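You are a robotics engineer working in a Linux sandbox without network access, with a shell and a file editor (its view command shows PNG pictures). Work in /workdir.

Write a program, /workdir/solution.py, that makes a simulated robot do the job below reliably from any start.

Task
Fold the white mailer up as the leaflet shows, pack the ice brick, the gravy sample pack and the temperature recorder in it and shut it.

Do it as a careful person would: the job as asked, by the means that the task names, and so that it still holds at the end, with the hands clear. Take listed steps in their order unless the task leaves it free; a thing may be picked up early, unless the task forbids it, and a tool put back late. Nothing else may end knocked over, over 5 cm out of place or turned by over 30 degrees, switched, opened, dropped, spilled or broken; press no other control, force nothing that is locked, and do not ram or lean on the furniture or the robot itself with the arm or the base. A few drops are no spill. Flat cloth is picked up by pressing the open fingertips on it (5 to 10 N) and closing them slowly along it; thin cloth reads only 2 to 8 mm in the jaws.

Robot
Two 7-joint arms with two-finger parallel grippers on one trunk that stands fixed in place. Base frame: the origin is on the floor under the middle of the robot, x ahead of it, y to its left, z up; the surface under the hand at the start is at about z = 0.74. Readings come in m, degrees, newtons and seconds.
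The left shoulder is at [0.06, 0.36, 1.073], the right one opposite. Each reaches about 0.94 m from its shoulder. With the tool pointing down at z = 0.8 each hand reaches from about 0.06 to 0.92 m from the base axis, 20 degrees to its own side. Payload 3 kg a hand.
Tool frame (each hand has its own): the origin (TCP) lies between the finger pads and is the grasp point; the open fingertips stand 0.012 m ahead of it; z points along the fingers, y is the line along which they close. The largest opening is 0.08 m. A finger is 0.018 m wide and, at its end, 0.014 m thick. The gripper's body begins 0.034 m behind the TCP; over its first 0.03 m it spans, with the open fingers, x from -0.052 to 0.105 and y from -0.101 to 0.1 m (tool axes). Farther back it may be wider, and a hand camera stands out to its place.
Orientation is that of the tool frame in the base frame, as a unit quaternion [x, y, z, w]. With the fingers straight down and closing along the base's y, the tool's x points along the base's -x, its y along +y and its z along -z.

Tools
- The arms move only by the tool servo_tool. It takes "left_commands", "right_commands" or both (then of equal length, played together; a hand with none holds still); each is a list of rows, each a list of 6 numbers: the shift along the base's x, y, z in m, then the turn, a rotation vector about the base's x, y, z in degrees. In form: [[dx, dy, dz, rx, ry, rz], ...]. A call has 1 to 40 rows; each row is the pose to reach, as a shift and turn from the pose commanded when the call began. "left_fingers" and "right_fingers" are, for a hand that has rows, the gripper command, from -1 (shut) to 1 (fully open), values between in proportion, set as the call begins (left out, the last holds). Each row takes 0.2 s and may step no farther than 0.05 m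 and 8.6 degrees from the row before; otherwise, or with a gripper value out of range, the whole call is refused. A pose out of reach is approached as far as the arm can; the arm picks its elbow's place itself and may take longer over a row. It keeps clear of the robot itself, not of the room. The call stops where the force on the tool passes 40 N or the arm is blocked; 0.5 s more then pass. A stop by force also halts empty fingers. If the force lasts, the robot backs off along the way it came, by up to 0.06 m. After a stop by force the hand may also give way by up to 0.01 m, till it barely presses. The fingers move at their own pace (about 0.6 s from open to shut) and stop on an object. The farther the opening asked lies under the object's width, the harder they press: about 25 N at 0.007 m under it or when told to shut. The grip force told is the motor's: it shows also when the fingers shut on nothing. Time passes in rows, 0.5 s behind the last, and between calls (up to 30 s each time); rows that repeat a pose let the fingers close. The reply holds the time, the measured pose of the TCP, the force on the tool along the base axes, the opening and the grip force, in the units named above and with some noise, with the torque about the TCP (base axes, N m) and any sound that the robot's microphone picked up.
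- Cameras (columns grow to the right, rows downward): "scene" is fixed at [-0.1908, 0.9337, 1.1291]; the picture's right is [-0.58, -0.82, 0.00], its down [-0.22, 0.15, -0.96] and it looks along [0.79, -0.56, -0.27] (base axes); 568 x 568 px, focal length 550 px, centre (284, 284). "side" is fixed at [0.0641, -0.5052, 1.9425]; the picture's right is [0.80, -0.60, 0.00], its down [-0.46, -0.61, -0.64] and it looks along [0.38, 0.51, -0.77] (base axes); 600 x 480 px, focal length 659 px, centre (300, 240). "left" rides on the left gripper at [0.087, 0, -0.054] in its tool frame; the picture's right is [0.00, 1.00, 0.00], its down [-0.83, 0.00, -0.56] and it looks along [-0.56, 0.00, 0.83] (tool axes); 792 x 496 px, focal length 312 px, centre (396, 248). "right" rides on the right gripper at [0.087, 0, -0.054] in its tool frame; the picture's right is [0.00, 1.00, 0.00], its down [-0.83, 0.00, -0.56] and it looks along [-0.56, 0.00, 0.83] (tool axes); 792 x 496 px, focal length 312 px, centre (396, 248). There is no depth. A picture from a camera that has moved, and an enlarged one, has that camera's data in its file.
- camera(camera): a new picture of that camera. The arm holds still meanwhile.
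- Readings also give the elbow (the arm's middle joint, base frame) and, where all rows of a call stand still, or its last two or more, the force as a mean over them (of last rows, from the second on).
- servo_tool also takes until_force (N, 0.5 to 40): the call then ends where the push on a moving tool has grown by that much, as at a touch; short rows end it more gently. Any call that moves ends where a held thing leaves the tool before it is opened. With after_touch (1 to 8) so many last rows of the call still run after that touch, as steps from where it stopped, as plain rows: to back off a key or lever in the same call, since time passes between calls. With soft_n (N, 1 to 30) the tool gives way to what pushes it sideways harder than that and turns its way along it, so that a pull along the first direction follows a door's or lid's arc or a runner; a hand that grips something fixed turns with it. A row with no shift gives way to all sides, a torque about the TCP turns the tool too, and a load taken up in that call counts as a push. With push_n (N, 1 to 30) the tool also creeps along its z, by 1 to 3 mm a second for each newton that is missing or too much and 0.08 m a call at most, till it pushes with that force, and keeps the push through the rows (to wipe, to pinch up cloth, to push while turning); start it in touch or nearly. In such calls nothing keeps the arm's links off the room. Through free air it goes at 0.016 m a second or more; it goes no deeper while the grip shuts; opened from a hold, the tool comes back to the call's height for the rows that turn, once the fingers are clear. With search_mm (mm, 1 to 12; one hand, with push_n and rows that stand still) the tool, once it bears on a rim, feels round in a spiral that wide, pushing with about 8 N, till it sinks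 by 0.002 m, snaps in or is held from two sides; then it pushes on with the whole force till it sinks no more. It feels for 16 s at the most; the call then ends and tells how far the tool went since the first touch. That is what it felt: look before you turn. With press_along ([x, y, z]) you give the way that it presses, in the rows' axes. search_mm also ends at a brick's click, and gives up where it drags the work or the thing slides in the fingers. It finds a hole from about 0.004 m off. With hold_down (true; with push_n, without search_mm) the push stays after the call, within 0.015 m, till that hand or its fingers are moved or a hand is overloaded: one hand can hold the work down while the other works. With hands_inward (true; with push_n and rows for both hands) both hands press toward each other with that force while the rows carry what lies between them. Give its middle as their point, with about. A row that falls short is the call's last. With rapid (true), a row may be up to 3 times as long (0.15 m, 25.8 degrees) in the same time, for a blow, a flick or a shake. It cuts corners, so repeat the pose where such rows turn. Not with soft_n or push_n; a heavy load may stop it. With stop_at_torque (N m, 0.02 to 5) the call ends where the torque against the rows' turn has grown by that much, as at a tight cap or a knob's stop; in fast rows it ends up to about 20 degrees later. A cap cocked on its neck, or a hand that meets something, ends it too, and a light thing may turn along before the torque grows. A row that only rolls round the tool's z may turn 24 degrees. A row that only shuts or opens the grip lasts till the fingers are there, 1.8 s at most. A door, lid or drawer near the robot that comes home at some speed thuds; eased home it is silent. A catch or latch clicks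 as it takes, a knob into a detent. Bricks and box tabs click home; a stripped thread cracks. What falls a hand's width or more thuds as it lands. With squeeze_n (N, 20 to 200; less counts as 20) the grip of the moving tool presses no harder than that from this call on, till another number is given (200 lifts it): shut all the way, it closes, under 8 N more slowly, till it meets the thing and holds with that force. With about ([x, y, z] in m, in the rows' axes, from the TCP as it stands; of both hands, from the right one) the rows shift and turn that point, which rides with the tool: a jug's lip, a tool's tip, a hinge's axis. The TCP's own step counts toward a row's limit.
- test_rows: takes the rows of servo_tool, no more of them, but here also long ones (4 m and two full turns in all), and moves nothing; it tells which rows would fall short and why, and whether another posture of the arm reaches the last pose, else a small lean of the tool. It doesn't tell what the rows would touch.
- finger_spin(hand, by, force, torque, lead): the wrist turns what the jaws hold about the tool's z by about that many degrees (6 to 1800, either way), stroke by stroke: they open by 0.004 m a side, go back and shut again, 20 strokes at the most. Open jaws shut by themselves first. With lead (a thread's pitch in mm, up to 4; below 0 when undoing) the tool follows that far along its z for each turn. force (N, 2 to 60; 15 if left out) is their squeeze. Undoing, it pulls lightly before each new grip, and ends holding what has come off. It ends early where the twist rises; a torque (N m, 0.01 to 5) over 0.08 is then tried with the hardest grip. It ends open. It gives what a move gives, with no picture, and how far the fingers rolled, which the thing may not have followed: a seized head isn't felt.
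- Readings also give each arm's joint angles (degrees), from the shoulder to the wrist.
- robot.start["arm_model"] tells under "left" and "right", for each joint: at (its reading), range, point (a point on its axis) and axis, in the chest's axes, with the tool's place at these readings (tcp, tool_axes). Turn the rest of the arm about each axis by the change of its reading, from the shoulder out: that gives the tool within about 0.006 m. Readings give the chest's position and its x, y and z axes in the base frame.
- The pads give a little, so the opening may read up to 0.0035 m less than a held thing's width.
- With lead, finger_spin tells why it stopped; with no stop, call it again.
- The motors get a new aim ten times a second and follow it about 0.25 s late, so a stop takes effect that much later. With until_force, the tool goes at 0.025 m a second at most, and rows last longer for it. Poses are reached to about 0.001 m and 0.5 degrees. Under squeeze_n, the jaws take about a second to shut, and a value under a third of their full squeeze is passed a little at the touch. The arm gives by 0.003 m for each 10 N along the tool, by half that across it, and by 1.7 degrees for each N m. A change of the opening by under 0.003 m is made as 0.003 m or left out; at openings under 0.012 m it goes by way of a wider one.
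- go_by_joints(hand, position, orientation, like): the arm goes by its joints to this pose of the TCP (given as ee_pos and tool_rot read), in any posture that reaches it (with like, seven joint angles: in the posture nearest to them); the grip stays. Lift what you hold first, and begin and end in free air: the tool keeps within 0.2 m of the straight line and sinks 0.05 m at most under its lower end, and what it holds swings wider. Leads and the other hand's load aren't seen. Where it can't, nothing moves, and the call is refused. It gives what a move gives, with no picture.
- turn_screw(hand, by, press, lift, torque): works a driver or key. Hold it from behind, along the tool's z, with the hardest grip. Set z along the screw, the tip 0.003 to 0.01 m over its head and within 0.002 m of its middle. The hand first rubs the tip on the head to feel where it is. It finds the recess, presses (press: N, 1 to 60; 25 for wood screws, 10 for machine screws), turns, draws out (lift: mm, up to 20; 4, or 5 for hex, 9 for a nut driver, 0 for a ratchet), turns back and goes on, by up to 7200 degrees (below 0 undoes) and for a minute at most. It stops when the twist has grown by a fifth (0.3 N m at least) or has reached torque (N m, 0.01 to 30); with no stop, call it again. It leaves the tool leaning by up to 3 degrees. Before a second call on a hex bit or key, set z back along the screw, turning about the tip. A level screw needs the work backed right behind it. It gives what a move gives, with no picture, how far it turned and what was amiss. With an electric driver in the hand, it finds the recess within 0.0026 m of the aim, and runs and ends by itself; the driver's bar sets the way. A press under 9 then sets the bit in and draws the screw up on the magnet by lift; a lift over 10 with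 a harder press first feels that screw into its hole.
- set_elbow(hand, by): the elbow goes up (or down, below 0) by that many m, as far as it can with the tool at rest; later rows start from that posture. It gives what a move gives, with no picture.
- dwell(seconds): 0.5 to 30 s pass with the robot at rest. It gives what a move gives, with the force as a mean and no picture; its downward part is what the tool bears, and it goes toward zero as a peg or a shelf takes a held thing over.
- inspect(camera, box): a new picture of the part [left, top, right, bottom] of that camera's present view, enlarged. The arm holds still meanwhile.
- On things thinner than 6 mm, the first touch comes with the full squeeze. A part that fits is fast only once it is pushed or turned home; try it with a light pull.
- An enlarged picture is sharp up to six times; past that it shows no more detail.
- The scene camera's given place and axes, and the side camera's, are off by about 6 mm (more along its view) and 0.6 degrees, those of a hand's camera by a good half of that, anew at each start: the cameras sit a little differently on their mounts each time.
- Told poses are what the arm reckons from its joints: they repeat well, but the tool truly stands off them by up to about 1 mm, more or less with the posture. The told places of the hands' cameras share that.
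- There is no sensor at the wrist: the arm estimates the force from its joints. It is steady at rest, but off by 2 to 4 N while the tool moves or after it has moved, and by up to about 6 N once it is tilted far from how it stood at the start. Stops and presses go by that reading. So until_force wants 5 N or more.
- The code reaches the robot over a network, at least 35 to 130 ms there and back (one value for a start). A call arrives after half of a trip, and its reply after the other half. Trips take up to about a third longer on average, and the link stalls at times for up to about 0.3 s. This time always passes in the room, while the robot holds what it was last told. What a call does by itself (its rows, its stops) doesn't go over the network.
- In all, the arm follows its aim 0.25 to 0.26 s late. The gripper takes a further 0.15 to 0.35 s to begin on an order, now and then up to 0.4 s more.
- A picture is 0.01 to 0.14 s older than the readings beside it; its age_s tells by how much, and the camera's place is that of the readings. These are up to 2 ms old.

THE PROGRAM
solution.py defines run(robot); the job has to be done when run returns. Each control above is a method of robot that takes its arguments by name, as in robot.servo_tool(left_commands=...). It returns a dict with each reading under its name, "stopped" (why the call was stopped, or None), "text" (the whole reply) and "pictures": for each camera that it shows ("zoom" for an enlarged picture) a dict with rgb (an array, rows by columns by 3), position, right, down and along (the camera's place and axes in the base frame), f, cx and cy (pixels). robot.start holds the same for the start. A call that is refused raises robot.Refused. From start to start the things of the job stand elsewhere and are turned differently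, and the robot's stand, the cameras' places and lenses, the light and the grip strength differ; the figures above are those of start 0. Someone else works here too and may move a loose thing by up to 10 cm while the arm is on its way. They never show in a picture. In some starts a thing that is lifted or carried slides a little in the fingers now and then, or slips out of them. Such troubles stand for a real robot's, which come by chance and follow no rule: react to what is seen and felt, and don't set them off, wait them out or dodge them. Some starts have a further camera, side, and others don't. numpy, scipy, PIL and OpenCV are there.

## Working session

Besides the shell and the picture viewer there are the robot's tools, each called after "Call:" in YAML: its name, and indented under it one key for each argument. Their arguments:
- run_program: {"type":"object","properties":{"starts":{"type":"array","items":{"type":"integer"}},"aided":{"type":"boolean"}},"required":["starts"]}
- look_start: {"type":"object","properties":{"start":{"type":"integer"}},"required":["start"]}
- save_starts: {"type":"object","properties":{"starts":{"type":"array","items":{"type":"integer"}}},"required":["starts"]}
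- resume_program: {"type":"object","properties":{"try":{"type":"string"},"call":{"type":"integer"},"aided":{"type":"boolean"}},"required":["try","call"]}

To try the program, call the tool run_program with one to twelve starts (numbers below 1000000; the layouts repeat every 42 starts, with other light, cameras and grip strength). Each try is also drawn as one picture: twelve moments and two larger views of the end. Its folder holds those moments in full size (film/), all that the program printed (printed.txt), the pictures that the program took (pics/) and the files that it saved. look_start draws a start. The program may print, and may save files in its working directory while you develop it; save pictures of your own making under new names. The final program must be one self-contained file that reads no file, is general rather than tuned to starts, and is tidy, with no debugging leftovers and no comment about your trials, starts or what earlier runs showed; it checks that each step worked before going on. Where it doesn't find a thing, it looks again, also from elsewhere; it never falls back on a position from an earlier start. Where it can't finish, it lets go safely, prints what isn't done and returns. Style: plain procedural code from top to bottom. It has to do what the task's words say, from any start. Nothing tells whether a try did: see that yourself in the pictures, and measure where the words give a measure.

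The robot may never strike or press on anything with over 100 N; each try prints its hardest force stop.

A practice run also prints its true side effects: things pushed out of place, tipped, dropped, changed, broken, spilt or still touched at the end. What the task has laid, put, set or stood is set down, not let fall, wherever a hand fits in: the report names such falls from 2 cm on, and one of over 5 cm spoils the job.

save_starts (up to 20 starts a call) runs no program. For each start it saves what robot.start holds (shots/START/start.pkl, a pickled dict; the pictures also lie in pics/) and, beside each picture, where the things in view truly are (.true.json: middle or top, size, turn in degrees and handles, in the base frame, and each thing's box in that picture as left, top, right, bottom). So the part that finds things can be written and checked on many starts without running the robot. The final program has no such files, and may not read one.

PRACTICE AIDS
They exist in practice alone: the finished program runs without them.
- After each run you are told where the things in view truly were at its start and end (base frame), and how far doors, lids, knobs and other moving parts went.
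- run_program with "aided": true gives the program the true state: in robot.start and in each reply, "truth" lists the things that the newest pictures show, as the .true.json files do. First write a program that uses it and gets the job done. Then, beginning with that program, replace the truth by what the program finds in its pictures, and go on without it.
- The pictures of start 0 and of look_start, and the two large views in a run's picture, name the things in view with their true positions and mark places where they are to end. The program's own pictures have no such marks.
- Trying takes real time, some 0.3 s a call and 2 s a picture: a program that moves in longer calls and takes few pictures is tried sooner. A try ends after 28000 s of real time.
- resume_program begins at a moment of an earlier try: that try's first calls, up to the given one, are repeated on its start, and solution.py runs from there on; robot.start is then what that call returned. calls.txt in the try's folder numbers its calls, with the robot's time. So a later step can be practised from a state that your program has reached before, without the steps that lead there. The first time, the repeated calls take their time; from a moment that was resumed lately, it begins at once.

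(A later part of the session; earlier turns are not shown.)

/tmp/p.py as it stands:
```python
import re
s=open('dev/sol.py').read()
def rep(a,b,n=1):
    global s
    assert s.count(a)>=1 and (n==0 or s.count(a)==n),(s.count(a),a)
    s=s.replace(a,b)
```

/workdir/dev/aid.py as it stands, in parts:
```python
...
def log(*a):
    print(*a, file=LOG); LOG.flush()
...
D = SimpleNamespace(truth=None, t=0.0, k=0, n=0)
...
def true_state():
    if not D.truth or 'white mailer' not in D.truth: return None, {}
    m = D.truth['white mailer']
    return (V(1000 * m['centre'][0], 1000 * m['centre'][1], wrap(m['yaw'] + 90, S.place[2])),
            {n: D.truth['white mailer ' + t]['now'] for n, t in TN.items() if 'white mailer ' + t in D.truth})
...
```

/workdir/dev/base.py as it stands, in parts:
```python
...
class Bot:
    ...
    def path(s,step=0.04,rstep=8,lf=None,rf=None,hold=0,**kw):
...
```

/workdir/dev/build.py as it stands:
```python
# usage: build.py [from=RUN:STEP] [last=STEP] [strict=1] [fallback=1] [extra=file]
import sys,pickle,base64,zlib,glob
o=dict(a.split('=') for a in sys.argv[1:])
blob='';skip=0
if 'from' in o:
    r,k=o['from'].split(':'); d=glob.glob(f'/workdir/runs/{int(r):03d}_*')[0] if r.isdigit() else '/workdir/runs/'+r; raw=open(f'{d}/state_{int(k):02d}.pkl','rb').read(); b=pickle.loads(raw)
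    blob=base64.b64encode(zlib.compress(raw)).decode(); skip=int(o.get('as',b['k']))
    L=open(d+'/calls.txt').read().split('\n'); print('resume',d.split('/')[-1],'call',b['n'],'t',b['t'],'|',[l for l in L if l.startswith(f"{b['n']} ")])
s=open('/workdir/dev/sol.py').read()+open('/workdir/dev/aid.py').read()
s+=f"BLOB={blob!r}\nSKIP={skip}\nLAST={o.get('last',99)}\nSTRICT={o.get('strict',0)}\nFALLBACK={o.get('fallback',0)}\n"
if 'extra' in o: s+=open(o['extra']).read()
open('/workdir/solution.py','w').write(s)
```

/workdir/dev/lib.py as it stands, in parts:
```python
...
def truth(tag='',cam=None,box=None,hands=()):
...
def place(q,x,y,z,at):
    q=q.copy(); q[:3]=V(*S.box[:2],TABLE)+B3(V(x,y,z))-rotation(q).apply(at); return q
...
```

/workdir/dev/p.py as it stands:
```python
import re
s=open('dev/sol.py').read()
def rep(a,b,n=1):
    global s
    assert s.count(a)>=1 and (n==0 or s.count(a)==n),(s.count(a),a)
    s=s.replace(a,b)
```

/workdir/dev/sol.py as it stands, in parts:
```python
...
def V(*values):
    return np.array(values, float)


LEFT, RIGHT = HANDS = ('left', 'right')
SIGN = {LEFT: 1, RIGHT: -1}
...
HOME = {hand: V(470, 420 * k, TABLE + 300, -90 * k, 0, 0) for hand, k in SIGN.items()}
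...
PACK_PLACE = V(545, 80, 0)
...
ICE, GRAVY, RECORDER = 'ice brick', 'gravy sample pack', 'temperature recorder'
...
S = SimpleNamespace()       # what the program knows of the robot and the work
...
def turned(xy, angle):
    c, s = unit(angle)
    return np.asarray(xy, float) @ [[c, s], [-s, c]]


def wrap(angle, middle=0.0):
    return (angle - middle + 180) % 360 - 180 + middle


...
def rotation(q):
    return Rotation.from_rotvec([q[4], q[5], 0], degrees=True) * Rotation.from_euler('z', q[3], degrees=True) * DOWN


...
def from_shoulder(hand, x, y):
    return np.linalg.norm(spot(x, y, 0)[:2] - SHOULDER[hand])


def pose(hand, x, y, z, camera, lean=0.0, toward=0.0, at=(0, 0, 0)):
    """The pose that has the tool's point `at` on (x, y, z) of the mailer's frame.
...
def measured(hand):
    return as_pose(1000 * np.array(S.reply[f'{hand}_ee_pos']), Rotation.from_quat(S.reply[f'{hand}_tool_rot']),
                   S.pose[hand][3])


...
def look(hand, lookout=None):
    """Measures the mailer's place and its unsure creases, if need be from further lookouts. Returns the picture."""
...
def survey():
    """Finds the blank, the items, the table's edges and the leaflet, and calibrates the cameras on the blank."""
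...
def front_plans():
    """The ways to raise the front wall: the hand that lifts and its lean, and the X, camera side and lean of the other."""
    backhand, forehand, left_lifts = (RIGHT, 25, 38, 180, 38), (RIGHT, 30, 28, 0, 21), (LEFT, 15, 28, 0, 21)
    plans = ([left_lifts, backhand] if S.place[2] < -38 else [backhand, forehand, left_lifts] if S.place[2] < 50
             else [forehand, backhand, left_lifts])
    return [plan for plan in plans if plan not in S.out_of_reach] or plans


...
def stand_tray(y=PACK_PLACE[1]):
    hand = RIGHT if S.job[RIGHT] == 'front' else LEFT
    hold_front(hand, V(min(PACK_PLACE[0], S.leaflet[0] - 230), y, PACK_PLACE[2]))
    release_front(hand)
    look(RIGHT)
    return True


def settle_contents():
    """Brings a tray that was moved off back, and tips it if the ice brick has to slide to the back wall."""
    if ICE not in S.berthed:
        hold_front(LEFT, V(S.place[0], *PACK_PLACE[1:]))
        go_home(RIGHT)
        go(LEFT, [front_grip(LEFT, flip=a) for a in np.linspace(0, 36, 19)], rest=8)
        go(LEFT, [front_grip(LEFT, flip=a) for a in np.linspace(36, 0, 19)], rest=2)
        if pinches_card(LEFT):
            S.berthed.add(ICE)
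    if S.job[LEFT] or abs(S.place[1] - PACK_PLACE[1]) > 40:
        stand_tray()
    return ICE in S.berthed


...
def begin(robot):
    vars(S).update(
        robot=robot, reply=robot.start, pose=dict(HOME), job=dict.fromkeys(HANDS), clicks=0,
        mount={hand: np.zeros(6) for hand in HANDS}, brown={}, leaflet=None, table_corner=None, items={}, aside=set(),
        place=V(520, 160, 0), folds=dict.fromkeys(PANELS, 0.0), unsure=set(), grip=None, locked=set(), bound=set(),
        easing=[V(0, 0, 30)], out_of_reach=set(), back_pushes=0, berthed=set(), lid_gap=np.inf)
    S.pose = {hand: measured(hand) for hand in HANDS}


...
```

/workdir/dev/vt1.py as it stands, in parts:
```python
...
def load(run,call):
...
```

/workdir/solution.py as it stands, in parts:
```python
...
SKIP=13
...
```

```bash
cd /workdir; grep -v "^  #" runs/102_start108/log.txt | cut -c1-330
```

```text
 #385 919s servo rel:1770 r5 m[9.8 -175.5 300.3] F[2.6 -0.5 -1.7] g79.5/0 j[16,5,13,117,-1,58,-61]
 #386 919s camer rel:1771
X start tray [550.  81.  -0.] ice [ 3. 28.] 0.0 back 89.4 front 89.1
{'name': 'ice brick', 'centre': [0.553, 0.109, 0.751], 'size': [0.109, 0.052, 0.017], 'yaw': -180.0, 'tilt': 0, 'foot_top_z': [0.743, 0.76]}
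 #387 922s servo go_home:377<look:673 r11 m[-78.6 -501.4 300.3] F[2. -0.3 -1.2] g79.5/0 j[0,-21,-8,146,-4,55,-95]
 #388 923s go_by go_by_joints:348<mind_posture:371 r [-22, -22, 13, 146, 6, 55, -103] e[-0.2 0. -0.1] 
 #389 925s servo look:677<pinch_front:979 l7 m[9. 174.5 299.5] F[-0.5 0.8 -1.3] g80.0/0 j[-14,-5,26,128,2,56,-80]
 #390 925s camer take_picture:503<look:680
V l ok a0.95/215 1s at[550.7 80.8 -0.2] moved[0.3 -0.4 0. ] err[0.7 -0.2 -0.2] tilt0
 #391 929s servo pinch_front:988<hold_front:1060 l14 m[-62.4 70. 105. ] F[-0.5 1.4 -0.4] g80.0/0 j[-7,15,31,142,-20,24,-50]
 #392 931s servo pinch_front:989<hold_front:1060 l5 m[-60.7 70.1 60.1] F[0.9 0.9 0.1] g80.0/0 j[-2,22,24,140,-29,20,-43]
 #393 933s servo pinch_front:990<hold_front:1060 l5 m[-60.8 70.1 60.2] F[0.7 1.5 0.5] g2.9/22 j[-2,22,24,140,-29,20,-43]
 #394 934s servo pinch_front:999<hold_front:1060 l1 m[-60.8 70.1 60.2] F[0.9 0.6 0.4] g2.9/22 j[-2,22,24,140,-29,20,-43]
 #395 936s servo pinch_front:1000<hold_front:1060 l6 m[-60.6 70. 60.2] F[0. 1.6 5.3] g2.9/22 j[-2,22,24,140,-29,20,-43]
 #396 937s servo pinch_front:1002<hold_front:1060 l1 m[-60.9 70.2 60.4] F[0.8 0.3 -2.5] g2.9/22 j[-2,22,24,140,-29,20,-43]
 #397 939s servo look:677<hold_front:1066 r11 m[9.8 -175.1 299.9] F[2.9 -0.8 -1.8] g79.5/0 j[-6,6,34,117,-4,58,-59]
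 #398 941s go_by go_by_joints:348<mind_posture:371 r [1, 6, 28, 117, -3, 58, -60] e[-0.2 0. -0.1] 
 #399 942s go_by go_by_joints:348<mind_posture:371 r [8, 5, 21, 117, -2, 58, -60] e[-0.3 -0.1 -0.1] 
 #400 942s camer take_picture:503<look:680
V r ok a0.89/158 2s at[549.7 80.8 -0.4] moved[-0.9 0. -0.2] err[-0.3 0.8 -0.4] tilt0 back=90/89
 #401 945s servo rel:1770 r2 m[10.2 -175.2 299.8] F[2. 0.5 -2.9] g79.5/0 j[8,5,21,118,-2,58,-60]
 #402 945s camer rel:1771
X pinched tray [550.  80.   0.] ice [ 1. 30.] 0.0 back 89.4 front 89.0
 #403 946s servo drag:1777 l1 m[-60.3 69.9 61.5] F[-0.3 1.3 -3.1] g2.9/22 j[-2,22,24,140,-28,20,-43]
 #404 949s servo drag:1781 l14 m[-60.4 69.8 61.9] F[-0.6 -0.1 -1.7] g2.9/22 j[-15,18,23,148,-27,16,-57]
 #405 950s servo drag:1782 l1 m[-60.3 70. 61.2] F[-1.1 0.2 -1.4] g2.9/22 j[-15,18,23,148,-27,15,-57]
 #406 951s servo rel:1770<drag:1783 r4 m[9.9 -174.7 300.1] F[1.7 -1.1 -1.4] g79.5/0 j[15,16,24,104,-8,62,-48]
 #407 951s camer rel:1771<drag:1783
X dy110 step8 lift2 easeTrue tray [550. 191.   0.] ice [ 2. 29.] 0.0 back 89.4 front 89.0
 #408 952s servo drag:1777 l1 m[-60.5 69.8 62.3] F[0.3 0.4 -3.4] g2.9/22 j[-15,18,23,148,-27,16,-57]
 #409 955s servo drag:1781 l14 m[-60.1 69.9 62.3] F[-0.2 0. -1.4] g2.9/22 j[-2,22,24,141,-28,19,-43]
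 #410 956s servo drag:1782 l1 m[-60.3 70.2 60.6] F[0.5 -1. -2.3] g2.9/22 j[-2,22,23,141,-29,19,-43]
 #411 957s servo rel:1770<drag:1783 r4 m[9.6 -175.1 299.8] F[1.7 0.1 -0.3] g79.5/0 j[7,5,21,118,-2,58,-60]
 #412 957s camer rel:1771<drag:1783
X dy-110 step8 lift2 easeTrue tray [550.  80.   0.] ice [ 2. 30.] 0.0 back 89.5 front 89.0
 #413 959s servo drag:1777 l4 m[-60.7 70.1 68. ] F[1.5 1.3 -4.7] g2.9/22 j[-2,21,24,141,-27,20,-44]
 #414 962s servo drag:1781 l14 m[-60.2 70. 68.2] F[0.4 1.1 -2.2] g2.9/22 j[-15,17,24,148,-25,16,-59]
 #415 963s servo drag:1782 l2 m[-60.5 70.3 60.6] F[0.6 0.9 -0.9] g2.9/22 j[-14,18,22,148,-27,15,-57]
 #416 964s servo rel:1770<drag:1783 r4 m[9.9 -175. 300.1] F[1.7 0.5 -2.5] g79.5/0 j[15,16,24,104,-8,62,-48]
 #417 964s camer rel:1771<drag:1783
X dy110 step8 lift8 easeTrue tray [550. 191.   0.] ice [ 1. 29.] 0.0 back 89.5 front 88.9
 #418 966s servo drag:1777 l4 m[-60.1 70.2 67.8] F[0.3 1. -4.1] g2.9/22 j[-15,17,24,148,-25,16,-59]
 #419 969s servo drag:1781 l14 m[-60.4 69.8 67.8] F[0.4 0.6 -0.5] g2.9/22 j[-2,21,24,141,-27,20,-44]
 #420 970s servo drag:1782 l2 m[-60.8 69.4 61. ] F[0.4 1.7 -1.1] g2.9/22 j[-1,22,23,141,-28,19,-43]
 #421 972s servo rel:1770<drag:1783 r4 m[9.8 -174.7 299.8] F[1.4 0.9 -2.1] g79.5/0 j[7,5,21,118,-2,58,-60]
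 #422 972s camer rel:1771<drag:1783
X dy-110 step8 lift8 easeTrue tray [550.  80.   0.] ice [ 1. 30.] 0.0 back 89.5 front 88.9
 #423 972s servo drag:1777 l1 m[-60.5 69.4 62. ] F[-0.2 -0.2 -0.8] g2.9/22 j[-1,22,23,141,-28,20,-43]
 #424 974s servo drag:1781 l5 m[-60. 70.1 62.6] F[0.2 -0.6 -2.2] g2.9/22 j[-14,18,23,148,-27,16,-58]
 #425 975s servo drag:1782 l1 m[-60. 69.9 60.9] F[-0.1 -0.6 -2.2] g2.9/22 j[-14,18,22,148,-27,15,-57]
 #426 976s servo rel:1770<drag:1783 r4 m[10.2 -175. 299.9] F[1.7 -1.4 -1.3] g79.5/0 j[15,16,25,104,-8,62,-48]
 #427 976s camer rel:1771<drag:1783
X dy110 step25 lift2 easeFalse tray [550. 191.   0.] ice [ 2. 29.] 0.0 back 89.5 front 88.9
 #428 977s servo drag:1777 l1 m[-59.9 69.7 62.3] F[0.5 0.8 -3. ] g2.9/22 j[-14,18,22,148,-27,16,-58]
 #429 979s servo drag:1781 l5 m[-60.5 69.5 62.7] F[0.4 0.8 -4.1] g2.9/22 j[-1,22,23,141,-28,20,-44]
 #430 979s servo drag:1782 l1 m[-60.2 70.3 60.7] F[0.3 0.7 -1.8] g2.9/22 j[-1,22,23,141,-28,19,-44]
 #431 981s servo rel:1770<drag:1783 r4 m[9.9 -175.3 299.9] F[1.2 0.7 -1.1] g79.5/0 j[7,5,22,118,-2,58,-60]
 #432 981s camer rel:1771<drag:1783
X dy-110 step25 lift2 easeFalse tray [550.  81.   0.] ice [ 2. 29.] 0.0 back 89.5 front 88.9
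 #433 982s servo drag:1777 l1 m[-60.2 70.7 67.4] F[-0.2 1.3 -2.2] g2.9/22 j[-2,21,24,141,-27,20,-44]
 #434 983s servo drag:1781 l5 m[-59.9 69.6 67.9] F[0.7 0.3 -2.1] g2.9/22 j[-15,17,23,148,-25,16,-59]
 #435 984s servo drag:1782 l2 m[-60.3 70.1 60.4] F[0.1 2. -1.2] g2.9/22 j[-14,18,22,148,-26,15,-57]
 #436 985s servo rel:1770<drag:1783 r4 m[9.9 -174.7 299.9] F[0.8 0.5 -0.6] g79.5/0 j[15,16,25,104,-8,62,-47]
 #437 985s camer rel:1771<drag:1783
X dy110 step25 lift8 easeFalse tray [551. 191.   0.] ice [ 1. 29.] 0.0 back 89.5 front 88.9
 #438 986s servo drag:1777 l1 m[-60. 69.5 67.6] F[0.1 0.4 -2.5] g2.9/23 j[-15,17,23,148,-25,16,-58]
 #439 988s servo drag:1781 l5 m[-60.4 69.9 68. ] F[0.3 3.4 -1.5] g2.9/22 j[-2,21,24,141,-27,20,-44]
 #440 989s servo drag:1782 l2 m[-59.8 70.1 60.8] F[-0.8 1.6 -1.5] g2.9/22 j[-1,22,23,141,-28,19,-44]
 #441 990s servo rel:1770<drag:1783 r4 m[9.6 -175.3 300.1] F[2.7 0.6 -2.9] g79.5/0 j[7,5,22,118,-2,58,-60]
 #442 990s camer rel:1771<drag:1783
X dy-110 step25 lift8 easeFalse tray [550.  80.   0.] ice [ 2. 29.] 0.0 back 89.5 front 88.9
 #443 991s servo drag:1777 l1 m[-60.3 69.8 68. ] F[-0.3 1.2 -3.3] g2.9/22 j[-2,21,24,141,-27,20,-44]
 #444 993s servo drag:1781 l5 m[-60.9 69.8 67.7] F[0.2 0.6 -1.3] g2.9/22 j[-14,16,23,148,-25,16,-59]
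 #445 994s servo drag:1782 l2 m[-60.1 70. 61. ] F[0. 2.7 -1.3] g2.9/22 j[-13,18,22,148,-26,15,-58]
 #446 995s servo rel:1770<drag:1783 r4 m[9.8 -174.6 299.8] F[1.3 1.1 -0.7] g79.5/0 j[14,16,25,104,-8,62,-47]
 #447 995s camer rel:1771<drag:1783
X dy110 step25 lift8 easeFalse tray [551. 191.   0.] ice [ 1. 29.] 0.0 back 89.5 front 88.9
 #448 996s servo drag:1777 l1 m[-60.4 69.8 67.8] F[1.4 1.2 -1.8] g2.9/22 j[-14,16,23,148,-25,16,-59]
 #449 998s servo drag:1781 l5 m[-59.9 69.6 68.1] F[-0.1 2. -1. ] g2.9/22 j[-1,21,23,141,-27,20,-44]
 #450 998s servo drag:1782 l2 m[-60. 69.7 61.2] F[-0.8 0.7 -1.1] g2.9/22 j[0,22,22,141,-28,19,-44]
 #451 1000s servo rel:1770<drag:1783 r4 m[9.6 -175.3 299.6] F[1.7 0. -2.4] g79.5/0 j[7,5,22,118,-2,58,-60]
 #452 1000s camer rel:1771<drag:1783
X dy-110 step25 lift8 easeFalse tray [550.  80.   0.] ice [ 2. 29.] 0.0 back 89.5 front 88.9
 #453 1001s servo drag:1777 l1 m[-60.5 69.6 67.7] F[-0.3 1.2 -1. ] g2.9/22 j[-1,21,23,141,-27,20,-44]
 #454 1002s servo drag:1781 l5 m[-60.4 69.5 67.7] F[-0.1 0.9 -2.5] g2.9/22 j[-14,16,23,148,-25,16,-59]
 #455 1003s servo drag:1782 l2 m[-60.2 69.9 60.6] F[0.6 0.9 0.3] g2.9/22 j[-13,18,21,148,-26,15,-57]
 #456 1004s servo rel:1770<drag:1783 r4 m[9.6 -175.2 300.1] F[1.9 -0.9 -1.6] g79.5/0 j[14,16,25,104,-8,62,-47]
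 #457 1004s camer rel:1771<drag:1783
X dy110 step25 lift8 easeFalse tray [550. 191.   0.] ice [ 2. 29.] 0.0 back 89.5 front 88.9
 #458 1008s servo go_home:377 r14 m[-75.3 -611.6 300.1] F[2.4 -0.3 -2.2] g79.5/0 j[-7,-21,-2,146,0,55,-98]
 #459 1009s go_by go_by_joints:348<mind_posture:371 r [-23, -22, 14, 146, 6, 55, -104] e[0.3 -0.4 0.1] 
 #460 1015s servo l27 m[-3.2 70.1 119.8] F[-2. 2.1 0. ] g2.9/22 j[-19,32,31,110,-9,76,-72]
 #461 1020s servo l21 m[-60.2 69.7 60.9] F[-0.9 1.3 -3. ] g2.9/22 j[-15,18,23,148,-27,16,-58]
 #462 1023s servo rel:1770 r13 m[9.8 -175.1 300.1] F[2.1 0.8 -0.1] g79.5/0 j[0,19,41,104,-14,62,-43]
 #463 1023s camer rel:1771
X tipped tray [550. 191.   0.] ice [ 3. 29.] 0.0 back 89.6 front 88.9
```

```bash
cd /workdir; sed -n 52,125p runs/101_start90/calls.txt | sed 's/ s servo_tool//' | tr '\n' ';'; echo; sed -n 384,446p dev/sol.py; sed -n 1101,1230p dev/sol.py; python3 - <<'E'
from PIL import Image, ImageDraw
fs=['002_right','056_right','080_right','103_right','123_right','135_left']
W=Image.new('RGB',(528*3,331*2))
for i,f in enumerate(fs):
    im=Image.open(f'runs/101_start90/pics/{f}.png').convert('RGB').resize((528,331),Image.LANCZOS)
    ImageDraw.Draw(im).text((5,5),f,fill='red')
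    W.paste(im,((i%3)*528,(i//3)*331))
W.save('/tmp/m90.png')
E
```

```text
52 103.0;53 104.6;54 106.4;55 109.4;56 110.3 s go_by_joints;57 112.7;58 118.1;59 121.8;60 123.3 s go_by_joints;61 124.4 s go_by_joints;62 124.5 s camera;63 126.1;64 126.2 s camera;65 126.6 s test_rows;66 126.6 s test_rows;67 129.8;68 132.7;69 134.3;70 136.5;71 138.8;72 142.2;73 143.7;74 145.5;75 148.5;76 150.9;77 156.2;78 160.2;79 161.7 s go_by_joints;80 162.8 s go_by_joints;81 162.8 s camera;82 164.3;83 164.4 s camera;84 164.8 s test_rows;85 164.8 s test_rows;86 167.8;87 170.8;88 172.3;89 173.9;90 175.5;91 176.3;92 177.5;93 179.8;94 185.2;95 189.0;96 190.5 s go_by_joints;97 191.6 s go_by_joints;98 191.7 s camera;99 193.2;100 193.3 s camera;101 193.6 s test_rows;102 193.7 s test_rows;103 196.9;104 199.9;105 201.5;106 203.7;107 206.0;108 209.2;109 209.3 s camera;110 211.1;111 213.3;112 216.3;113 220.4;114 222.4;115 223.4;116 226.1;117 233.3;118 239.9 s dwell;119 242.2;120 244.0;121 247.3;122 249.7;123 251.0;124 255.6;125 260.1;
def can_reach(hand, poses):
    way = [raised(poses[0], 200), *poses]
    return 'fall short' not in S.robot.test_rows(**{f'{hand}_commands': rows_for(hand, way)})['text']


def press(hand, x, y, camera, lean, toward, newtons, preload=0.0, height=150.0):
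    """Holds the card down at (x, y) with the open fingertips, pushing it toward the front by the preload only."""
    def standing(z):
        q = pose(hand, x, y, z, camera, lean, toward)
        corners = rotation(q).apply([(a, b, TIP) for a in (-9, 9) for b in (-54, 54)])
        q[:3] -= corners[corners[:, 2] < corners[:, 2].min() + 0.05].mean(0)
        return q

    travel(hand, standing(11), 80, height, rest=2)
    idle = force(hand)
    S.job[hand] = 'press'
    go(hand, standing(1.5), step=2)
    # A pressing arm also pushes away from its shoulder: slant the press against that, then trim what is left.
    outward = S.pose[hand][:2] - SHOULDER[hand]
    wanted = preload * unit(S.place[2] + 180)
    slant = (wanted - 0.25 * newtons * outward / np.linalg.norm(outward)) / 26
    go(hand, S.pose[hand], rest=7, push_n=newtons, press_along=[*map(float, slant), -1])
    trim = (wanted + (force(hand) - idle)[:2]) / 3
    go(hand, S.pose[hand] + V(*trim, 0, 0, 0, 0), step=0.7, rest=4, push_n=newtons, hold_down=True, press_along=[0, 0, -1])
    S.pose[hand] = measured(hand)
    S.easing = [V(*-wanted / 3, 1), V(*-(slant * 26 / 3 + trim), 10), V(*-(slant * 26 / 3 + trim), 30)]


def unpress(hand):
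    """Eases the push and lifts the hand. The card may jerk as it comes free, which stops the arm but does no harm."""
    S.job[hand] = None
    try:
        go(hand, [S.pose[hand] + V(*shift, 0, 0, 0) for shift in S.easing], step=5, rest=2)
        S.pose[hand] = measured(hand)
    except Setback:
        go(hand, S.pose[hand] + offset(0, 0, 20), step=5, rest=2)


def withdraw():
    """Lets go of everything, backs both hands away along their fingers and takes them home."""
    for hand in sorted(HANDS, key=lambda h: S.job[h] is not None):
        for _ in range(3):
            try:
                if S.job[hand] in SIZE:
                    set_down()
                elif S.job[hand] == 'press':
                    unpress(hand)
                elif S.job[hand] == 'front':
                    release_front(hand)
                elif S.job[hand] == 'side':
                    release_side(hand)
                else:
                    jaws(hand, 40 if 1.5 < opening(hand) < 40 else None)
                    back = rotation(S.pose[hand]).apply([0, 0, -1]) * np.clip(TABLE + 290 - S.pose[hand][2], 0, 90)
                    with suppress(OutOfReach):
                        go(hand, S.pose[hand] + V(*back, 0, 0, 0), step=15)
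                go_home(hand)
                break
            except Setback:
                S.job[hand] = None


# ---------------------------------------------------------------- pictures
def front_edge(hand, fold, depth, lean, over, y=0.0, radial=True):
    """The fingertips' inner edge that deep under the front wall's edge, and pushed `over` past it toward the crease."""
    c, s = unit(fold)
    r, z = V(68.8 * c + HALF_CARD * s, HALF_CARD + 68.8 * s - HALF_CARD * c) - over * (V(c, s) if radial else V(1, 0))
    r, z = V(r, z) - depth * V(np.sin(np.radians(lean)), 1)
    # A slight lean to the side lets a single corner slide on the table.
    return pose(hand, -HALF_FLOOR - r, y, z + 0.7, 180, np.hypot(lean, 1.2), 180 + np.degrees(np.arctan2(1.2, lean)), (-9, 0, TIP))


def front_face(hand, fold, lean, y):
    c, s = unit(fold)
    return pose(hand, -HALF_FLOOR - 55.8 * c - HALF_CARD * s, y, HALF_CARD + 55.8 * s - HALF_CARD * c, 180, lean, 180, (-9, 0, TIP))


def push_right():
    """Pushes the flat blank toward the right arm by the edge of its left front ear."""
    def at(way, z=1.2):
        return pose(LEFT, -88 + way * slant, 164 - way, z, 180, at=(0, 0, TIP))

    slant = np.tan(np.radians(np.clip(-S.place[2], 0, 30)))
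    go_home(RIGHT)
    travel(LEFT, at(-10, 5), 0, rest=1)
    go(LEFT, at(-10), step=1.2, rest=1)
    go(LEFT, at(60), step=4, rest=1)
    go(LEFT, [at(56, 10), at(-10, 60)], step=12)
    S.place, S.out_of_reach = S.place + (5, -55, 6), set()


def wants_push(plan):
    """Whether the blank lies too far to the left for the right hand, and so that the left hand can push it."""
    far = plan != front_plans()[0] and from_shoulder(RIGHT, 0, 0) > 740
    cramped = from_shoulder(LEFT, -167, 0) < 240
    in_vain = bool(S.out_of_reach) and S.place[1] > 150
    return (far or cramped or in_vain) and -60 < S.place[2] < 30 and from_shoulder(LEFT, -88, 130) > 260


def front_plans():
    """The ways to raise the front wall: the hand that lifts and its lean, and the X, camera side and lean of the other."""
    backhand, forehand, left_lifts = (RIGHT, 25, 38, 180, 38), (RIGHT, 30, 28, 0, 21), (LEFT, 15, 28, 0, 21)
    plans = ([left_lifts, backhand] if S.place[2] < -38 else [backhand, forehand, left_lifts] if S.place[2] < 50
             else [forehand, backhand, left_lifts])
    return [plan for plan in plans if plan not in S.out_of_reach] or plans


def feasible(worker, most, x, camera, holder_lean):
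    return (can_reach(OTHER[worker], [pose(OTHER[worker], x, 0, 15, camera, holder_lean, 0)])
            and can_reach(worker, [front_edge(worker, 0, 0, 1.2, -7), front_face(worker, 110, most, 0)]))


def raise_front():
    for pushes in range(6):
        look(RIGHT)
        plan = next((plan for plan in front_plans() if feasible(*plan)), None)
        if pushes == 5 or not wants_push(plan):
            break
        push_right()
    plan = plan or front_plans()[0]
    try:
        lift_front(*plan)
    except OutOfReach:
        S.out_of_reach.add(plan)
        raise


def curl_front(hand):
    """Feels for the table and the front wall's edge, and lifts that by friction, so that it stays a little way up."""
    def edge(fold, depth, over):
        return front_edge(hand, fold, depth, 1.2, over) + V(0, 0, table, 0, 0, 0)

    table = 0.0
    go(hand, edge(0, -5, -7), 40, step=10, rest=1)
    go(hand, edge(0, 1.6, -7), step=1.2, rest=2)
    felt = (measured(hand) - edge(0, 0, -7))[2]
    for over, guess in ((6.3, 0), (7.3, 0.7), (8.3, -1.5)):
        table = felt if felt > -1.2 else guess      # beyond the table the fingers feel nothing, and may catch on its edge
        go(hand, [edge(0, 0, -7), edge(0, 0.4, -7), edge(0, 0.4, 5)], step=1.5, rest=1)
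        S.place = S.place + offset(np.clip(in_mailer(measured(hand))[0] - in_mailer(edge(0, 0, 0))[0], -3, 3), 0)[:3]
        go(hand, [edge(a, 0.4 + 0.02 * a, over + 0.02 * a) for a in (0, 0, 1.2, 2.5, 4, 6.5, 9, 12, 15, 18, 21, 24, 27)], rest=5)
        held_up = np.linalg.norm((measured(hand) - S.pose[hand])[:3]) > 3
        go(hand, edge(26, 0.7, -20), step=4)
        if held_up:
            return max(table, -0.5)
        go(hand, edge(0, -4, -9), step=10)
    raise Setback('the front wall slips off the fingers')


def lift_front(worker, most, x, camera, holder_lean):
    """One hand holds the floor down. The other starts the front wall, then gets under it and folds it over."""
    def edge(fold, depth, over):
        return front_edge(worker, fold, depth, lean(fold), over, y, False) + V(0, 0, table, 0, 0, 0)

    def lean(fold):
        return 1.2 + most * np.interp(fold, (start, 70, 110), (0, 0.7, 1))

    holder = OTHER[worker]
    ready, high = raised(front_edge(worker, 0, 0, 1.2, -30), 50), pose(holder, x + 60, 0, 160, camera, holder_lean, 0)
    under_forearm = [ready + offset(0, -260, 150), ready + offset(0, -180), ready]
    way_in = under_forearm if camera == 180 else [raised(ready, 250), ready]
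    y = 48 * SIGN[worker] if camera == 180 else 0      # passes the holding hand's camera
    go_home(worker)
    with suppress(OutOfReach):
        go(holder, high)
    press(holder, x, 0, camera, holder_lean, 0, 29, preload=7)
    go(worker, way_in, 80, rest=1)
    check_unmoved(worker)
    start, table = S.folds['front'], 0.0
    expect(front=62)
    if start < 5:
        start, table = 6, curl_front(worker)
    go(worker, edge(start, 0, -25) + offset(0, 0, 15), 40, step=15)
    go(worker, [edge(start, 1.7, -9), edge(start, 5.7, -6)], step=3)
    way = [edge(start, 5.7, over) for over in np.linspace(-5, 4, 6)]
    way += [edge(a, np.interp(a, (40, 70), (5.7, 13)), np.interp(a, (40, 70), (4, 0))) for a in np.linspace(start, 70, 17)]
    go(worker, way + [front_face(worker, a, lean(a), y) for a in range(75, 111, 5)], rest=2)
    dwell(6)
    go(worker, [front_face(worker, a, lean(a), y) for a in range(110, 60, -10)])
    go(worker, ready, step=15)
    go(worker, way_in[::-1] + [HOME[worker]])
    unpress(holder)
    with suppress(OutOfReach):
        go(holder, high)
    go_home(holder)
    go_home(worker)


def front_is_up():
    look(RIGHT)
    return S.folds['front'] > 45
```

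View /tmp/m90.png

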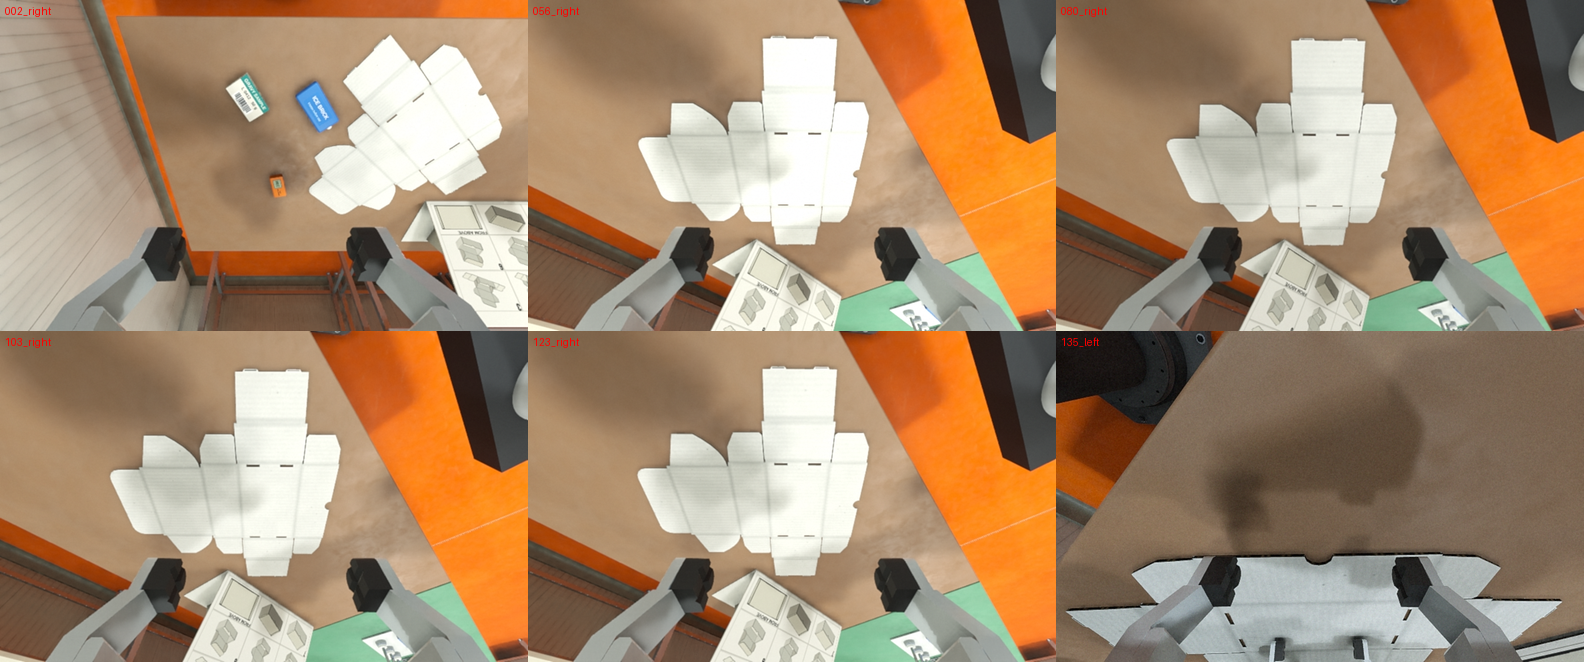

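```bash
cd /workdir; grep -h "Setback" runs/097_*/printed.txt runs/101_*/printed.txt | cut -c1-90 | sort | uniq -c; sed -n 658,712p dev/sol.py; sed -n 780,817p dev/sol.py; python3 - <<'E'
import glob,os
c=[l.split()[0] for l in open('runs/101_start90/calls.txt') if 'camera' in l]
p=[os.path.basename(f)[:-4] for f in sorted(glob.glob('runs/101_start90/pics/*.png')) if not os.path.basename(f).startswith('000')]
print(len(c),len(p)); print([(a,b) for a,b in zip(c,p)][:7], [(a,b) for a,b in zip(c,p) if '515'<b<'570'])
E
cat /tmp/sv.py | head -30
```

```text
      2 Setback: stopped in row 13 (right hand): the force on the tool passed its limit at 40 N (t
      1 Setback: stopped in row 2 (left hand): the force on the tool passed its limit at 40 N (the
      1 Setback: stopped in row 3 (right hand): the held thing left the tool; the commanded pose i
      1 Setback: stopped in row 4 (right hand): the force on the tool passed its limit at 40 N (th
      1 Setback: stopped in row 4 (right hand): the held thing left the tool; the commanded pose i
      1 Setback: stopped in row 6 (right hand): the force on the tool passed its limit at 40 N (th
      2 Setback: stopped in row 7 (right hand): the held thing left the tool; the commanded pose i
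      1 Setback: the fingers met something over the gravy sample pack
      1 Setback: the left hand cannot get there
      5 Setback: the mailer is not to be found
      2 Setback: the right hand cannot get there
      1 Setback: the temperature recorder is not in the fingers
def above(hand):
    """A lookout over the mailer, on the hand's own side of it."""
    turn = np.clip(S.place[2], -65, 0) if hand == RIGHT else 0
    x, y = S.place[:2] + turned((10, 175 * SIGN[hand]), turn)
    return V(min(x, S.leaflet[0] - 140), y, TABLE + 300, turn - 90 * SIGN[hand], 0, 0)


def beside(hand):
    """A lookout beside the mailer for a hand that works level."""
    return pose(hand, 0, 262 * SIGN[hand], 190, -90 * SIGN[hand], 76, 90 * SIGN[hand])


def look(hand, lookout=None):
    """Measures the mailer's place and its unsure creases, if need be from further lookouts. Returns the picture."""
    if S.job[OTHER[hand]] is None:
        go_home(OTHER[hand])
    high = above(hand) + V(0, 40 * SIGN[hand], 90, 0, 0, 0)
    for q in (above(hand) if lookout is None else lookout, high, high + V(-130, -60 * SIGN[hand], 0, 60 * SIGN[hand], 0, 0)):
        with suppress(OutOfReach):
            visit(hand, q, 80)
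        if S.pose[hand][2] > TABLE + 250:
            mind_posture(hand)
        view = take_picture(hand)
        if fit_mailer(view):
            if S.job[OTHER[hand]] == 'front':
                update_grip(OTHER[hand])
            return view
    raise Setback('the mailer is not to be made out')


def check_unmoved(hand):
    """Makes sure, from where the hand is, that the mailer still lies where it was last seen."""
    place = S.place
    if not fit_mailer(take_picture(hand)) or np.abs(S.place - place).max() > 7:
        raise Setback('the mailer has moved')
    S.place = place


def calibrate(views):
    """Finds how the hand cameras sit on their mounts, from several pictures of the flat blank."""
    def errors(x, matches):
        S.place, S.mount = x[:3], {LEFT: x[3:9], RIGHT: x[9:]}
        edges = [edge_errors(view, S.place, S.folds, m) for view, m in zip(views, matches)]
        return np.concatenate(edges + [x[3:] / np.tile([3, 3, 3, 0.35, 0.35, 0.35], 2)])

    values = V(*S.place, *S.mount[LEFT], *S.mount[RIGHT])
    for reach in (10, 5, 2.5, 2.5):
        matches = [match_edges(view, S.place, S.folds, reach) for view in views]
        values = least_squares(errors, values, args=(matches,), loss='cauchy', f_scale=reach / 4, max_nfev=12).x
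        errors(values, matches)
    return min(agreement(view, S.place, S.folds) for view in views) > 0.8


# ---------------------------------------------------------------- finding the items and the table

def measure_table(view):
    """Finds the table's front and right edges and the near corner of the leaflet's stand."""
    xs, ys = np.arange(200, 900, 4), np.arange(-560, 560, 4)
    pixels = project(view, table_grid(xs, ys))
    white = sample(view.white, pixels)
    brown = np.abs(white) < 0.11
    S.table_corner = V(xs[np.argmax(brown[:, (ys > -270) & (ys < -60)].mean(1) > 0.6)],
                       ys[np.argmax(brown[(xs > 420) & (xs < 700)].mean(0) > 0.6)])
    card = first_hits(view, pixels.reshape(-1, 2), S.place, S.folds)[0].reshape(white.shape) >= 0
    foreign = (white > 0.15) & ~cv2.dilate(card.astype(np.uint8), np.ones((7, 7))).astype(bool) & (xs[:, None] > 560) & (ys > 150)
    rows, columns = np.nonzero(cv2.morphologyEx(foreign.astype(np.uint8), cv2.MORPH_OPEN, np.ones((4, 4))))
    S.leaflet = V(xs[rows.min()], ys[columns.min()]) - 8 if len(rows) else V(xs[-1], ys[-1])


def survey():
    """Finds the blank, the items, the table's edges and the leaflet, and calibrates the cameras on the blank."""
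    for overview in OVERVIEWS:
        move({LEFT: [HOME[LEFT]], RIGHT: [overview]}, {LEFT: 80, RIGHT: 80}, rest=1)
        views = [take_picture(RIGHT)]
        if fit_mailer(views[0], 310, 180):
            break
    else:
        raise Setback('the mailer is not to be found')
    S.place[2] = wrap(S.place[2])
    measure_table(views[0])
    for hand in (LEFT, RIGHT):
        y = max(S.place[1] + 50, 130) if hand == LEFT else min(S.place[1] - 50, 150)
        for q in (V(max(S.place[0] - 110, 400), y, TABLE + 300, 0, 0, 0), above(hand)):
            visit(hand, q)
            views.append(take_picture(hand))
        go_home(LEFT)
    if not calibrate(views):
        raise Setback('the pictures of the blank disagree')
    S.items = {name: item for name in SIZE if (item := fit_item(views[0], name)) is not None}
    return True


# ---------------------------------------------------------------- handling the items
71 71
[('2', '002_right'), ('4', '005_left'), ('6', '007_left'), ('10', '012_right'), ('12', '015_right'), ('14', '018_right'), ('24', '030_right')] [('466', '521_right'), ('468', '523_right'), ('481', '537_right'), ('485', '541_left'), ('496', '552_right'), ('505', '561_right'), ('509', '565_left')]
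import sys,glob,json,time; sys.path.insert(0,'/workdir/dev')
import numpy as np, sol
from sol import S,V
from PIL import Image
from types import SimpleNamespace as NS
from multiprocessing import Pool
from scipy.spatial.transform import Rotation as R
P={0:(456,249,0),1:(435,200,-12),2:(548,176,-32),3:(541,143,64),4:(382,284,18),5:(470,168,11),6:(548,261,-40),7:(543,179,-98),8:(508,188,28),9:(588,178,-47),10:(626,175,38),11:(537,253,-6),12:(608,291,71),13:(509,205,-1),14:(574,244,109),15:(535,204,-12),16:(473,165,-23),17:(561,145,-10),18:(480,222,16),19:(529,244,-23),20:(518,237,-35),21:(606,255,69),22:(444,190,-33),23:(544,305,-13),24:(543,300,-30),25:(515,158,0),26:(361,145,1),27:(433,249,-17),28:(494,209,-36),29:(568,82,-19),30:(514,239,-7),31:(508,97,-8),32:(421,66,4),33:(451,331,35),34:(421,292,-34),35:(555,256,-31),36:(583,207,16),37:(542,-35,95),38:(555,127,-34),39:(516,233,-18),40:(672,83,119),41:(390,385,-28)}
def job(a):
    d,centre,reach=a; n=int(d.split('start')[1])
    j=json.load(open(d+'/pics/002_right.json')); j['rgb']=np.array(Image.open(d+'/pics/002_right.png').convert('RGB'))
    rep={}
    for h,q in (('left',sol.HOME['left']),('right',sol.OVERVIEWS[0])):
        rep.update({h+'_ee_pos':q[:3]/1000,h+'_tool_rot':sol.rotation(q).as_quat(),h+'_finger_gap':.08,h+'_elbow':[0,.36*sol.SIGN[h],1.39]})
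    sol.begin(NS(start=rep,camera=lambda camera:{'pictures':{'right':j}}))
    S.place=V(*centre,0); t=time.time(); v=sol.take_picture('right'); ok=sol.fit_mailer(v,reach,180)
    e=S.place-P[n%42]; e[2]=sol.wrap(e[2])
    return d[-12:],ok,np.abs(e).max().round(1),round(sol.agreement(v,S.place,S.folds),2),round(time.time()-t,1)
if __name__=='__main__':
    p=Pool(2)
    print('old',p.map(job,[('/workdir/runs/097_start79',(510,200),210)]))
    D={}
    for d in sorted(glob.glob('/workdir/runs/08[3-9]_*')+glob.glob('/workdir/runs/09*_*')):
        if glob.glob(d+'/pics/002_right.png'): D[d.split('start')[1]]=d
    o=p.map(job,[(d,(520,160),310) for d in D.values()])
    print(len(o),'max time',max(x[4] for x in o),'min agree',min(x[3] for x in o))
    print([x for x in o if not x[1] or x[2]>12 or 'start79' in x[0]])
```

```bash
cd /workdir; python3 - <<'E'
exec(open('/workdir/dev/p.py').read())
rep('''    """Brings a tray that was moved off back, and tips it if the ice brick has to slide to the back wall."""
    if ICE not in S.berthed:
''','''    """If the ice brick fell in, or was jolted as the tray moved, tips the tray so that it slides to the back wall."""
    if abs(S.place[1] - PACK_PLACE[1]) > 40:
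        S.berthed.discard(ICE)
    if ICE not in S.berthed:
''')
rep('''            S.berthed.add(ICE)
    if S.job[LEFT] or abs(S.place[1] - PACK_PLACE[1]) > 40:
        stand_tray()
''','''            S.berthed.add(ICE)
        stand_tray()
''')
rep('''    far = plan != front_plans()[0] and from_shoulder(RIGHT, 0, 0) > 740
''','''    far = (plan != front_plans()[0] or S.front_tried) and from_shoulder(RIGHT, 0, 0) > 740
''')
rep('''    plan = plan or front_plans()[0]
    try:
''','''    plan, S.front_tried = plan or front_plans()[0], True
    try:
''')
rep('''out_of_reach=set(), back_pushes=0,''','''out_of_reach=set(), front_tried=False, back_pushes=0,''')
open('/workdir/dev/sol.py','w').write(s)
E
diff dev/sol_100.py dev/sol.py; grep -n "def bind" -A12 dev/sol.py; grep -n "def expect" -A10 dev/sol.py
cat > /tmp/mk90.py <<'E'
import sys,glob,json,pickle,copy; sys.path.insert(0,'/workdir/dev')
import numpy as np, sol
from sol import S,V
from PIL import Image
from types import SimpleNamespace as NS
d='/workdir/runs/101_start90/'
pics=iter(['002_right','005_left','007_left','012_right','015_right'])
rep={}
def setpose(h,q):
    S.pose[h]=np.array(q); rep.update({h+'_ee_pos':q[:3]/1000,h+'_tool_rot':sol.rotation(q).as_quat(),h+'_finger_gap':.08,h+'_elbow':[0,.36*sol.SIGN[h],1.39]})
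def cam(camera):
    f=next(pics); j=json.load(open(d+f'pics/{f}.json')); j['rgb']=np.array(Image.open(d+f'pics/{f}.png').convert('RGB')); return {'pictures':{camera:j}}
S.pose={}
for h in sol.HANDS: setpose(h,sol.HOME[h])
sol.begin(NS(start=rep,camera=cam))
sol.move=lambda ways,*a,**k:[setpose(h,w[-1]) for h,w in ways.items()]
sol.visit=lambda h,q,*a:setpose(h,q)
sol.go_home=lambda h:setpose(h,sol.HOME[h])
print(sol.survey(),S.place,S.mount,S.leaflet,S.table_corner)
base={k:v for k,v in vars(S).items() if k!='robot'}
a=copy.deepcopy(base); a['front_tried']=True
pickle.dump(dict(S=a,k=2,n=62,t=124.5),open(d+'state_02.pkl','wb'))
g=pickle.load(open('/workdir/runs/098_start108/state_15.pkl','rb'))['S']
for k in ('mount','brown','leaflet','table_corner'): g[k]=base[k]
g['front_tried']=True; g['place']=V(541,190,0); print({k:g[k] for k in ('job','locked','berthed','unsure','items')})
pickle.dump(dict(S=g,k=15,n=481,t=0),open(d+'state_15.pkl','wb'))
E
OMP_NUM_THREADS=1 python3 /tmp/mk90.py
```

```text
1131c1131
<     far = plan != front_plans()[0] and from_shoulder(RIGHT, 0, 0) > 740
---
>     far = (plan != front_plans()[0] or S.front_tried) and from_shoulder(RIGHT, 0, 0) > 740
1157c1157
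<     plan = plan or front_plans()[0]
---
>     plan, S.front_tried = plan or front_plans()[0], True
1438c1438,1440
<     """Brings a tray that was moved off back, and tips it if the ice brick has to slide to the back wall."""
---
>     """If the ice brick fell in, or was jolted as the tray moved, tips the tray so that it slides to the back wall."""
>     if abs(S.place[1] - PACK_PLACE[1]) > 40:
>         S.berthed.discard(ICE)
1446d1447
<     if S.job[LEFT] or abs(S.place[1] - PACK_PLACE[1]) > 40:
1598c1599
<         easing=[V(0, 0, 30)], out_of_reach=set(), back_pushes=0, berthed=set(), lid_gap=np.inf)
---
>         easing=[V(0, 0, 30)], out_of_reach=set(), front_tried=False, back_pushes=0, berthed=set(), lid_gap=np.inf)
175:def bind(folds):
176-    """Notes the angles of creases that the mailer's other panels now hold fast."""
177-    S.folds.update(folds)
178-    S.bound.update(folds)
179-
180-
181-# ---------------------------------------------------------------- poses
182-
183-def rotation(q):
184-    return Rotation.from_rotvec([q[4], q[5], 0], degrees=True) * Rotation.from_euler('z', q[3], degrees=True) * DOWN
185-
186-
187-def as_pose(position, orientation, near_yaw):
168:def expect(**folds):
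169-    """Notes the angles that these creases should now have; the next look measures them."""
170-    for name, angle in folds.items():
171-        S.folds[name] = angle
172-        S.unsure.add(name)
173-
174-
175-def bind(folds):
176-    """Notes the angles of creases that the mailer's other panels now hold fast."""
177-    S.folds.update(folds)
178-    S.bound.update(folds)
True [547.32254803 261.19868046 -40.22918917] {'left': array([ 2.23804681, -0.95081512, -3.44333949,  0.13414189,  0.16590775,
        0.02771157]), 'right': array([-2.06699552,  1.56133404,  2.52242508,  0.01119124, -0.22282003,
        0.08737241])} [768. 360.] [ 324. -488.]
{'job': {'left': None, 'right': None}, 'locked': {'right', 'left'}, 'berthed': {'ice brick', 'gravy sample pack', 'temperature recorder'}, 'unsure': set(), 'items': {}}
```

```bash
cd /workdir; cat > dev/x_90.py <<'E'
_b2 = begin
def begin(robot):
    _b2(robot); S.reply = robot.start; S.pose = {h: measured(h) for h in HANDS}
    if SKIP > 10: look(RIGHT)
_fm2 = fit_mailer
def fit_mailer(view, *a):
    ok = _fm2(view, *a)
    if SKIP > 10 and D.truth and ICE in D.truth:
        t = D.truth[ICE]; place, f = true_state(); c = 1000 * np.array(t['centre'])
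        if place is not None: log('X ice', turned(c[:2] - place[:2], -place[2]), round(wrap(2 * (t['yaw'] - place[2])) / 2, 1))
    return ok
E
python3 dev/build.py from=101_start90:15 extra=dev/x_90.py
```

```text
resume 101_start90 call 481 t 0 | ['481 1102.4 s camera']
```

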